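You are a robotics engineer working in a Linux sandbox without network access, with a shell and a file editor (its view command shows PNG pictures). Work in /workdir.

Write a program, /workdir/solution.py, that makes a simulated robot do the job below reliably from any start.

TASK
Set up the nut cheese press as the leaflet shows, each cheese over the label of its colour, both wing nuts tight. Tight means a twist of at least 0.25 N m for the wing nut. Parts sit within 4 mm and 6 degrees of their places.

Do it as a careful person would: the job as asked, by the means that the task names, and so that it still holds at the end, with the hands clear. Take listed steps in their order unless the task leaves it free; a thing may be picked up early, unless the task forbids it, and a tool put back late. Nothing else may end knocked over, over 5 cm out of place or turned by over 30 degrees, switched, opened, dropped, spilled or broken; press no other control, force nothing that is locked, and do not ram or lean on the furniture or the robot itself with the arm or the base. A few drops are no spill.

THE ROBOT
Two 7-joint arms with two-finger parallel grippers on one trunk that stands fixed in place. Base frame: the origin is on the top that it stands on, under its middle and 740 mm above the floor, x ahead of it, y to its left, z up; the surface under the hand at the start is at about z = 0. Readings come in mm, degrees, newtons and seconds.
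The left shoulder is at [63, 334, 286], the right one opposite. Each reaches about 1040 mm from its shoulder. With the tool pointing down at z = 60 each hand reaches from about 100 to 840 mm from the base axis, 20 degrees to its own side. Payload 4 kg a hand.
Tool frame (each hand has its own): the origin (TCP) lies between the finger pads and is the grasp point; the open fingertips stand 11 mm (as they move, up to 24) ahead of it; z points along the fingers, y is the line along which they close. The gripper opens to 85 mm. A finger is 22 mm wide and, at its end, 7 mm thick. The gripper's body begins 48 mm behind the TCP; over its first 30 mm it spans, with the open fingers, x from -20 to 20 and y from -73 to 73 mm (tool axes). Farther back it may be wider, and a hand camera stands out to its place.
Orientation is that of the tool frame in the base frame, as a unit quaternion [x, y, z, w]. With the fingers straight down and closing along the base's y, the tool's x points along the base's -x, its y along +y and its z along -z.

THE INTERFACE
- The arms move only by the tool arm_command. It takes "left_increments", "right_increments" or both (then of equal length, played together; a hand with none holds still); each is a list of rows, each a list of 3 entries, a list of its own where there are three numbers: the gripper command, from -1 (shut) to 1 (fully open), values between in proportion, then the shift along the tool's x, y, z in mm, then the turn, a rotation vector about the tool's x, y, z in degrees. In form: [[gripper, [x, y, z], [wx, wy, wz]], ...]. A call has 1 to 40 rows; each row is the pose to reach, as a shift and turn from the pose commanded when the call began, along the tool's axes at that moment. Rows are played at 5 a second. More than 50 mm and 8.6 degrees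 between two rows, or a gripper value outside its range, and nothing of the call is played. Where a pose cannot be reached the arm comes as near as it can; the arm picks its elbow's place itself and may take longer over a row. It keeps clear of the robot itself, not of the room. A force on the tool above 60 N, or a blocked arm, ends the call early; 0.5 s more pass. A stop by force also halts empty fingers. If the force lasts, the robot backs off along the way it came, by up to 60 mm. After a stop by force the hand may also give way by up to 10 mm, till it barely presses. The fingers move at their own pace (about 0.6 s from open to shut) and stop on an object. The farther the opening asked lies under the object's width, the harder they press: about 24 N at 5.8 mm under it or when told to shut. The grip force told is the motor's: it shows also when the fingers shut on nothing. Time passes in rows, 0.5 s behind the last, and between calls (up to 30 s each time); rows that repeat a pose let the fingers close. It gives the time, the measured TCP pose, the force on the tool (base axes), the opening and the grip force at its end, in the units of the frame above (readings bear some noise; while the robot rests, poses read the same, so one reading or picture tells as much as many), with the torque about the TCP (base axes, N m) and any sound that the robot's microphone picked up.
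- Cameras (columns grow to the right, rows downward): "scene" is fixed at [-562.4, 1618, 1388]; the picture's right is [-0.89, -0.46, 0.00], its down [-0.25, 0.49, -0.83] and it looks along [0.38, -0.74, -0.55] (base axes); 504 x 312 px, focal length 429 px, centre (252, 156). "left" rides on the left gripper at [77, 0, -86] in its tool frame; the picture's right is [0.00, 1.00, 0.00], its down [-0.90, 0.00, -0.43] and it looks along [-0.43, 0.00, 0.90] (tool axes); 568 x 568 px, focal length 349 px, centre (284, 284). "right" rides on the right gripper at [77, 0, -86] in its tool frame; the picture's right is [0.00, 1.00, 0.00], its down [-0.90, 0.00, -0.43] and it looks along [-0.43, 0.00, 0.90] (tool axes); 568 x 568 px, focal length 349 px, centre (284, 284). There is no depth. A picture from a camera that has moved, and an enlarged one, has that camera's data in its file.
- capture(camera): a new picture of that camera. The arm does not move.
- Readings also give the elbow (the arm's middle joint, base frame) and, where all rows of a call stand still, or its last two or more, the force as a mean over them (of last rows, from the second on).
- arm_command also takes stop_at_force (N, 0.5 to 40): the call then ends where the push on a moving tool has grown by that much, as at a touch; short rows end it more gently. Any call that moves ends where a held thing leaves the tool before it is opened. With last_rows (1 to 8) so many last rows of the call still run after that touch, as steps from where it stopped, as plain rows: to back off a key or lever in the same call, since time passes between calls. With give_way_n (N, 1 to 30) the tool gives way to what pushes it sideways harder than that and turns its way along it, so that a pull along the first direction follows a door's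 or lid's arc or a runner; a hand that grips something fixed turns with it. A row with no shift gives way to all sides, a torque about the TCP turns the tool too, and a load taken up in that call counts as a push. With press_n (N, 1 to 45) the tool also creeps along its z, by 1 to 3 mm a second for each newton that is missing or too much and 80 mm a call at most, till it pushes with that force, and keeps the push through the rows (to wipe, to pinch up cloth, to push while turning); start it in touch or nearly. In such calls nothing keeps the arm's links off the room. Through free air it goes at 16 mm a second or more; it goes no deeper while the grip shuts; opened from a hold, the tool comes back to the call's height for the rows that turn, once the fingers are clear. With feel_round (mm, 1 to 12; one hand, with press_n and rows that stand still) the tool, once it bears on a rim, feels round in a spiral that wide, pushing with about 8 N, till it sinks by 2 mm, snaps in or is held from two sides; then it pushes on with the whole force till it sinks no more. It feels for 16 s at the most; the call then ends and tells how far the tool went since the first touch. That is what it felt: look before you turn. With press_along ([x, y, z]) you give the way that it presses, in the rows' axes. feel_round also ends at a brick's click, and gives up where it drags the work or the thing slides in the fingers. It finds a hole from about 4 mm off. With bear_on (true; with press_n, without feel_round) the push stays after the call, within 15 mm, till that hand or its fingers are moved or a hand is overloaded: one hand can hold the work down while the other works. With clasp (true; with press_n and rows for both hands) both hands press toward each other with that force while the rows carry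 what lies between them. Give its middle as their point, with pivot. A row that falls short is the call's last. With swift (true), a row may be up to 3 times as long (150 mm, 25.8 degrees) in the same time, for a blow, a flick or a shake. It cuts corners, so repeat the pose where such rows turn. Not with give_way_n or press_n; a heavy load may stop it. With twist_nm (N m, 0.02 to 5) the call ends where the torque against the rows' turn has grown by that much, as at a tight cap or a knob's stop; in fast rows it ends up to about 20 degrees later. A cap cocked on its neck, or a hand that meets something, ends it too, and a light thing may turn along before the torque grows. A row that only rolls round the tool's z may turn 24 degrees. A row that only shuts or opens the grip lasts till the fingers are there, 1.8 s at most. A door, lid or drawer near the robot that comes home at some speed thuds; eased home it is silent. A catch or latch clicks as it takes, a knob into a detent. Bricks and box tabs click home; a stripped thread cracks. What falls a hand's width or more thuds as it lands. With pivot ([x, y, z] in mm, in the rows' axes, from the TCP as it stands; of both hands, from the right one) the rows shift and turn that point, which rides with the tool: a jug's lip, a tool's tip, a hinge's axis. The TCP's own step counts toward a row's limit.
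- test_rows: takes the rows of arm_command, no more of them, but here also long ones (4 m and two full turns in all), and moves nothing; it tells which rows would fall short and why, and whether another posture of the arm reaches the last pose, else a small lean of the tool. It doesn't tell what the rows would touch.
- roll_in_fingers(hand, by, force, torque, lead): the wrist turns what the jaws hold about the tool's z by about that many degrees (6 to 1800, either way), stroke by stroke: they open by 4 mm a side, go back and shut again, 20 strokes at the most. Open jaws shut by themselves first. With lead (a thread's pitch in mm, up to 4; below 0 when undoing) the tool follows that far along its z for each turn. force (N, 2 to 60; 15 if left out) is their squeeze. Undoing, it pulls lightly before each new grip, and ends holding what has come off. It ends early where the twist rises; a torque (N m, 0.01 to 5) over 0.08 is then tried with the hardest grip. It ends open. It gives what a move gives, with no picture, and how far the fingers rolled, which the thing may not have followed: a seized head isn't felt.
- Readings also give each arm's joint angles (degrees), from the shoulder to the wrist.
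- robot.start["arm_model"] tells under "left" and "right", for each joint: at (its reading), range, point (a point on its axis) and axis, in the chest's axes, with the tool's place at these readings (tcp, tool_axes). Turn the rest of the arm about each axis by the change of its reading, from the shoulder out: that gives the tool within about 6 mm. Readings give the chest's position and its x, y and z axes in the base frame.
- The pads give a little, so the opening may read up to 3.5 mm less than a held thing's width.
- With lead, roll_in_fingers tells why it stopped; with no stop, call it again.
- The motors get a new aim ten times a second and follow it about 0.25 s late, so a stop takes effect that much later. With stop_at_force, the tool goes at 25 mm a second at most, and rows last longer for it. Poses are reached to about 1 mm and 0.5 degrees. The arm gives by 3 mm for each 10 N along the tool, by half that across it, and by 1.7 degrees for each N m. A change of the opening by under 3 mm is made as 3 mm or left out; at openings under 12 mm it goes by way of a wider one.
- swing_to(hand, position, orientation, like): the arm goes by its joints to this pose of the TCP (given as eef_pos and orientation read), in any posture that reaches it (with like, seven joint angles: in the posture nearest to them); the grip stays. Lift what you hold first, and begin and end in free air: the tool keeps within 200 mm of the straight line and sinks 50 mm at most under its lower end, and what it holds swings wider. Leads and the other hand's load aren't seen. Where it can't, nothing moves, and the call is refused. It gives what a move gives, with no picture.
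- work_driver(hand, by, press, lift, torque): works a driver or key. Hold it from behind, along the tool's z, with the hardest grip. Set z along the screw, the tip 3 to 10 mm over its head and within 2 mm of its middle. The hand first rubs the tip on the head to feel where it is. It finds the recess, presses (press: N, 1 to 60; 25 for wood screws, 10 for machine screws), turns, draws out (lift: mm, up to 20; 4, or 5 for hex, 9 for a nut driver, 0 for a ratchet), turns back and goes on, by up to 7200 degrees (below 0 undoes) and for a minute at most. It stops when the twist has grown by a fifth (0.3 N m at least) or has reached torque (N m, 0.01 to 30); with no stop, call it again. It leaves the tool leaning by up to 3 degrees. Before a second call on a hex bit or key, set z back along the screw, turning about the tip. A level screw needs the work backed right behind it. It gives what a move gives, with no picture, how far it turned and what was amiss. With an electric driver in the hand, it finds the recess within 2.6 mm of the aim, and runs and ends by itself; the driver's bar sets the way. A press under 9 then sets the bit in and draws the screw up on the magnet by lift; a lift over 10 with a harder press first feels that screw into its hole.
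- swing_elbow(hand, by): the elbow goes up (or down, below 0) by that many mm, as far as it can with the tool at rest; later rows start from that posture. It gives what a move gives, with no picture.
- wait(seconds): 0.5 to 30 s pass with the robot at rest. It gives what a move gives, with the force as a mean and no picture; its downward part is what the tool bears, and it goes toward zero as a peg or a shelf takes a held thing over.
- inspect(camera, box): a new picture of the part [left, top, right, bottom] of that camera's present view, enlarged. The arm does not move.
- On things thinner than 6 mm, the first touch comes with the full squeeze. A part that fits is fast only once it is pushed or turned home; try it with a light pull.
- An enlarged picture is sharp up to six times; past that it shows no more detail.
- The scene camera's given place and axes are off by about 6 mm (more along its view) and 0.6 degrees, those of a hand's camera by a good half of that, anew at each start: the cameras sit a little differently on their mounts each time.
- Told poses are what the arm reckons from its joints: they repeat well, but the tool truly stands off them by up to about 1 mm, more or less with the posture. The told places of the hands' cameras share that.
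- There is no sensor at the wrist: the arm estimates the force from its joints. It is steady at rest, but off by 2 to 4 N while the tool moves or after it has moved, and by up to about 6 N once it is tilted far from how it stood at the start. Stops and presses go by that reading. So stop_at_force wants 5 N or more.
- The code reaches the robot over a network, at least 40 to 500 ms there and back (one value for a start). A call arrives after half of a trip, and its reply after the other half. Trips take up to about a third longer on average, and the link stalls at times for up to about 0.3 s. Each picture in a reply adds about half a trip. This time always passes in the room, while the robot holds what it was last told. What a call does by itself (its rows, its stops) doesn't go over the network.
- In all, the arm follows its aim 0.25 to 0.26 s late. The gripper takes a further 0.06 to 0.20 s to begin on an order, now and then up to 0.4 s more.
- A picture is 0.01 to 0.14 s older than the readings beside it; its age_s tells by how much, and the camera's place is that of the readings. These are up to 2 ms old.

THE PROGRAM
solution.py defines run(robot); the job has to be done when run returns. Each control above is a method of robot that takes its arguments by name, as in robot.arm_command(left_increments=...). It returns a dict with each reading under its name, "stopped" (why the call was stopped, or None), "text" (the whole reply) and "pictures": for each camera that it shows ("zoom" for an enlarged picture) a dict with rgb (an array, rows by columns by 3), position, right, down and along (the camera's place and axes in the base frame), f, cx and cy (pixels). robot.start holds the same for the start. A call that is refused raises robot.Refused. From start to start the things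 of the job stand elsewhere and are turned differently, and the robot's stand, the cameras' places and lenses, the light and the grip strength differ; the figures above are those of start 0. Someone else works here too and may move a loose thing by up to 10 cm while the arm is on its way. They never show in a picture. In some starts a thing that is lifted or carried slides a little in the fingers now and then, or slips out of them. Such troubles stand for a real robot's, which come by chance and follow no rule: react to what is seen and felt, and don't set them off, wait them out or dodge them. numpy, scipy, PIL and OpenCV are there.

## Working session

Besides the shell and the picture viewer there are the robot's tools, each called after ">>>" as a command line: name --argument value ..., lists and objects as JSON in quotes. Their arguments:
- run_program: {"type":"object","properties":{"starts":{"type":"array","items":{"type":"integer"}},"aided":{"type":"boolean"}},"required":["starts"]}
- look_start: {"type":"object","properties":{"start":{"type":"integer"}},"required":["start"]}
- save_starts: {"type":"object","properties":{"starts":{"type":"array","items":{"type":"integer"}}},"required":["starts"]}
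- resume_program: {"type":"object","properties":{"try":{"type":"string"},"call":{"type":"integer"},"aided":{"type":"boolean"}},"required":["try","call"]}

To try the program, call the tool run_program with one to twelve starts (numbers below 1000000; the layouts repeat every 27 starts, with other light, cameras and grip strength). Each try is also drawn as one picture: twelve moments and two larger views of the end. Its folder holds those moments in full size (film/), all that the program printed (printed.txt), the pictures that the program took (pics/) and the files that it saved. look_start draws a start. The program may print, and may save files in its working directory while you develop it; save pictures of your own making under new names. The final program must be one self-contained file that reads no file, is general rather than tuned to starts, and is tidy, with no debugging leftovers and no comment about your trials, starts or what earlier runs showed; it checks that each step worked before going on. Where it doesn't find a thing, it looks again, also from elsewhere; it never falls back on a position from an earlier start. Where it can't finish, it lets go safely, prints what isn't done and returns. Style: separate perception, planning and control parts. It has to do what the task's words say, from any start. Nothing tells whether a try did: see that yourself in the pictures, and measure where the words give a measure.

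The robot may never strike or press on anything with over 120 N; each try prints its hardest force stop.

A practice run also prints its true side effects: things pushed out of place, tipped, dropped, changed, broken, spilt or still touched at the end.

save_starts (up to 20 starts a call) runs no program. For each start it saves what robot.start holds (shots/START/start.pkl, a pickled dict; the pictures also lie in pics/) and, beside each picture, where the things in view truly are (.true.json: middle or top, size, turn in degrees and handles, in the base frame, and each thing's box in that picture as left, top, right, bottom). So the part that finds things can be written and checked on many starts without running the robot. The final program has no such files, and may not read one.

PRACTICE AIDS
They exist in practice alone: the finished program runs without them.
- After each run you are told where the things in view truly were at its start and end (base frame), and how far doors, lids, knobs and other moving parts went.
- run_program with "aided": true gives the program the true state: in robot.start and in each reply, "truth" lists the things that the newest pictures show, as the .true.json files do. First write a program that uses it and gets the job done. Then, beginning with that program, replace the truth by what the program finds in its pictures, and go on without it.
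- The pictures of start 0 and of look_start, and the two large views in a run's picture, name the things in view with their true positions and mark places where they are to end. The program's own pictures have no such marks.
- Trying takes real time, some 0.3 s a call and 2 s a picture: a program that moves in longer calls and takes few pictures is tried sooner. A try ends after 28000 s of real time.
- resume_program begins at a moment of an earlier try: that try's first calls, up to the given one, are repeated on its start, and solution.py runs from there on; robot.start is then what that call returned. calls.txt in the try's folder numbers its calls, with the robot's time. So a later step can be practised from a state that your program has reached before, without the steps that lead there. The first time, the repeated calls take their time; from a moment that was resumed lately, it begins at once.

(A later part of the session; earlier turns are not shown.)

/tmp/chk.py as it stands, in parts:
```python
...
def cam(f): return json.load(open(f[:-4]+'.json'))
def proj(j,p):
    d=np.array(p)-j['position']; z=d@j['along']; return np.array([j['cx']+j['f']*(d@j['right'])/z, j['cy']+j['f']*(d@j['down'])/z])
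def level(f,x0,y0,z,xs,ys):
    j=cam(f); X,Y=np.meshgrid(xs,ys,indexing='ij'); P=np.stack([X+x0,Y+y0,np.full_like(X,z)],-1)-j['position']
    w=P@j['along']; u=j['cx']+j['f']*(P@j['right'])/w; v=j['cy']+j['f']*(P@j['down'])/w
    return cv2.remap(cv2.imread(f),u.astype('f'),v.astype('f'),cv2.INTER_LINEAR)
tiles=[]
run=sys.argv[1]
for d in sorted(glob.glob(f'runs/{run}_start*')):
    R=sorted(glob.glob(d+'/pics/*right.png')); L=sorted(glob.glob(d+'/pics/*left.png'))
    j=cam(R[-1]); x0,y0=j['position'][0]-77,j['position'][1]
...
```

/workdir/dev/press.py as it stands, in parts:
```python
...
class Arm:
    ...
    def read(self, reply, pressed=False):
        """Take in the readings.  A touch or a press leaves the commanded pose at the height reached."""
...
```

View /tmp/m.png

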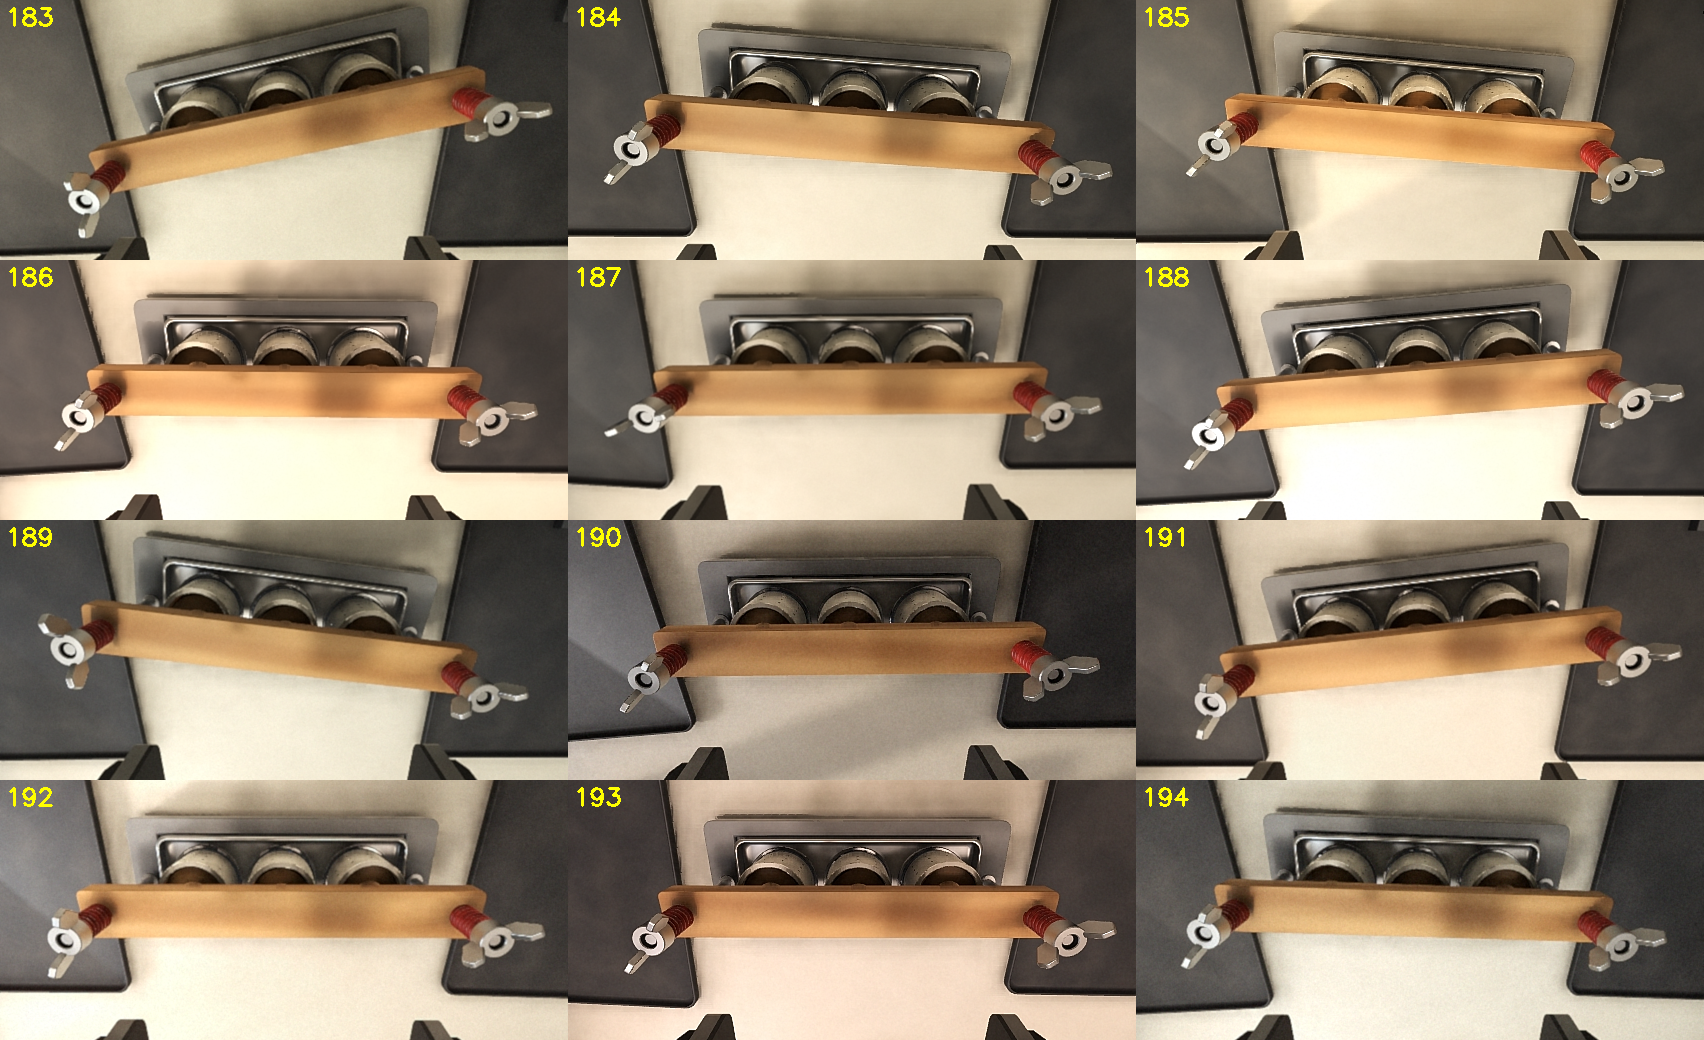

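View /tmp/m2.png

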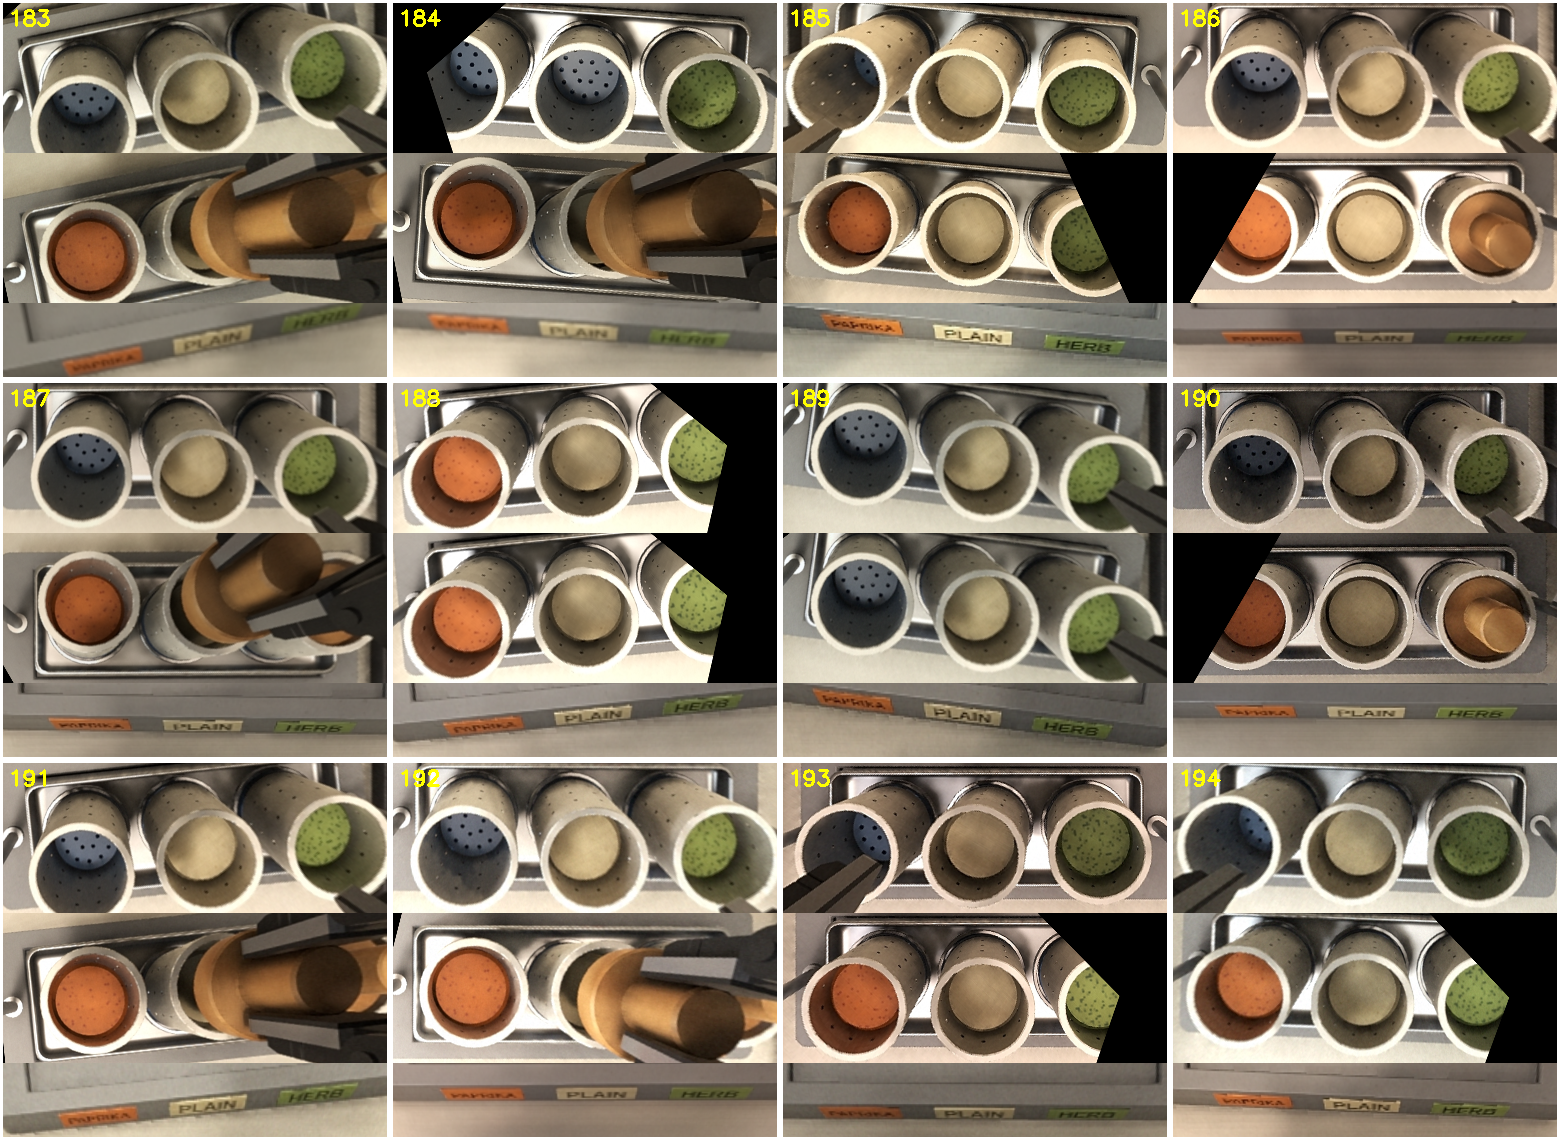

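```bash
cd /workdir; python - <<'E'
import glob,cv2,json,numpy as np
exec(open('/tmp/chk.py').read().split('tiles=[]')[0])
rows=[]
for s,sl in ((184,slice(2,10)),(189,slice(3,19))):
    d=f'runs/046_start{s}'; R=sorted(glob.glob(d+'/pics/*right.png')); j=cam(R[-1]); x0,y0=j['position'][0]-77,j['position'][1]
    near=[f for f in R[5:] if abs(cam(f)['position'][1]-y0)<170 and cam(f)['position'][2]<270][sl]
    ims=[cv2.copyMakeBorder(level(f,x0,y0,54.,np.arange(45,-45,-.6),np.arange(115,-115,-.6)),3,3,3,3,0,value=(255,255,255)) for f in near]
    cv2.putText(ims[0],str(s),(5,22),0,0.7,(0,255,255),2)
    rows+=[np.hstack(ims[i:i+4]) for i in range(0,len(ims)-3,4)]
cv2.imwrite('/tmp/m.png',np.vstack(rows))
E
```

```text
(no output)
```

View /tmp/m.png

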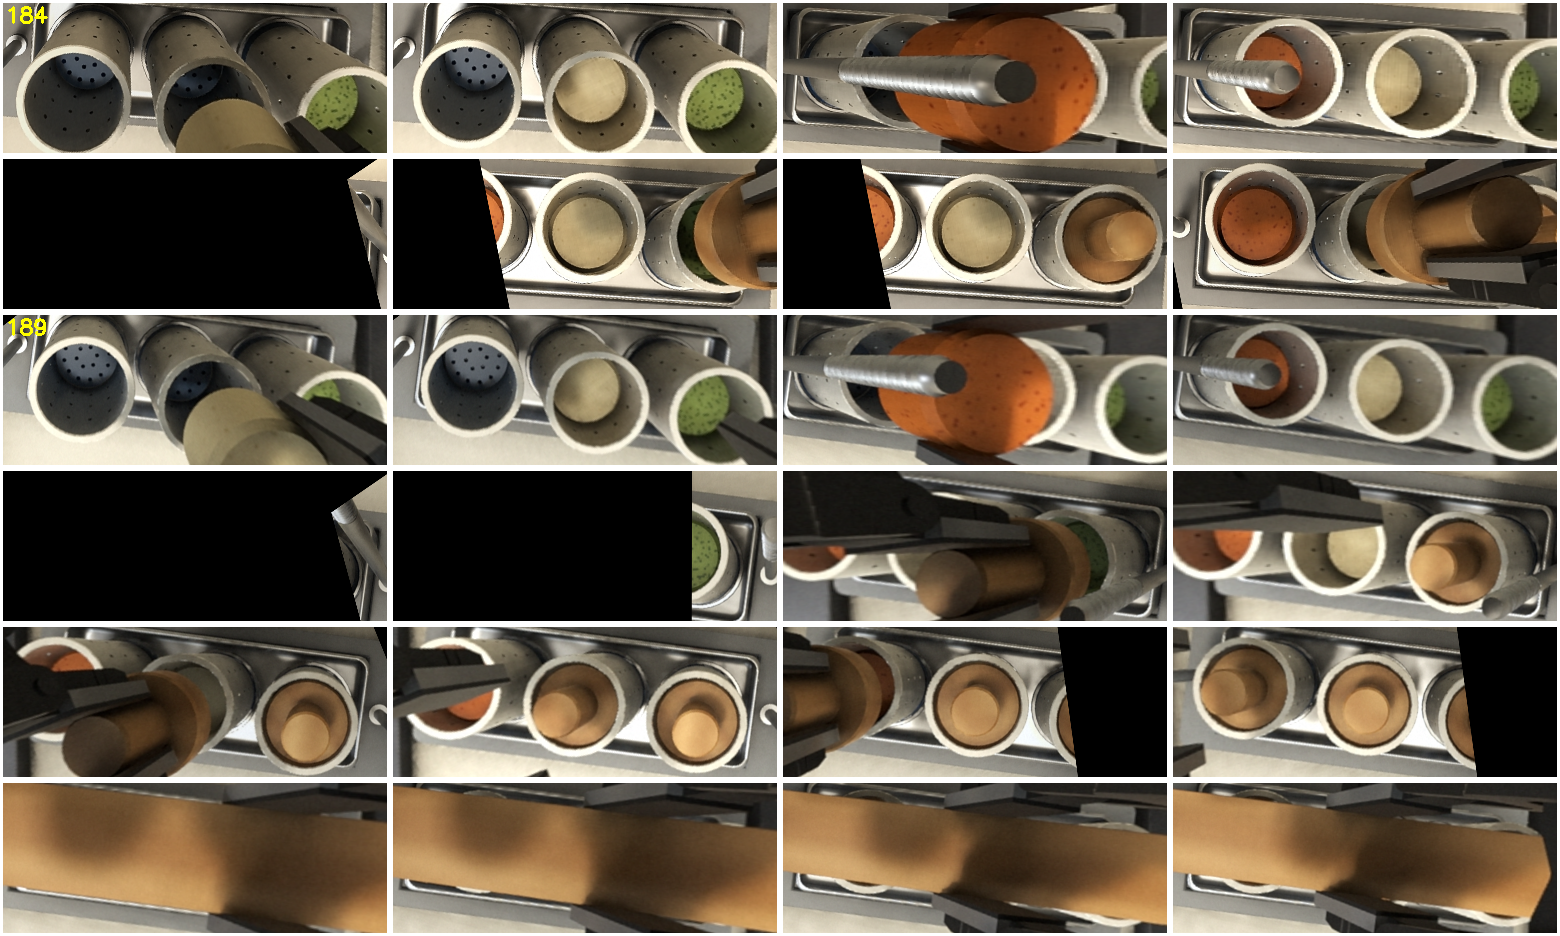

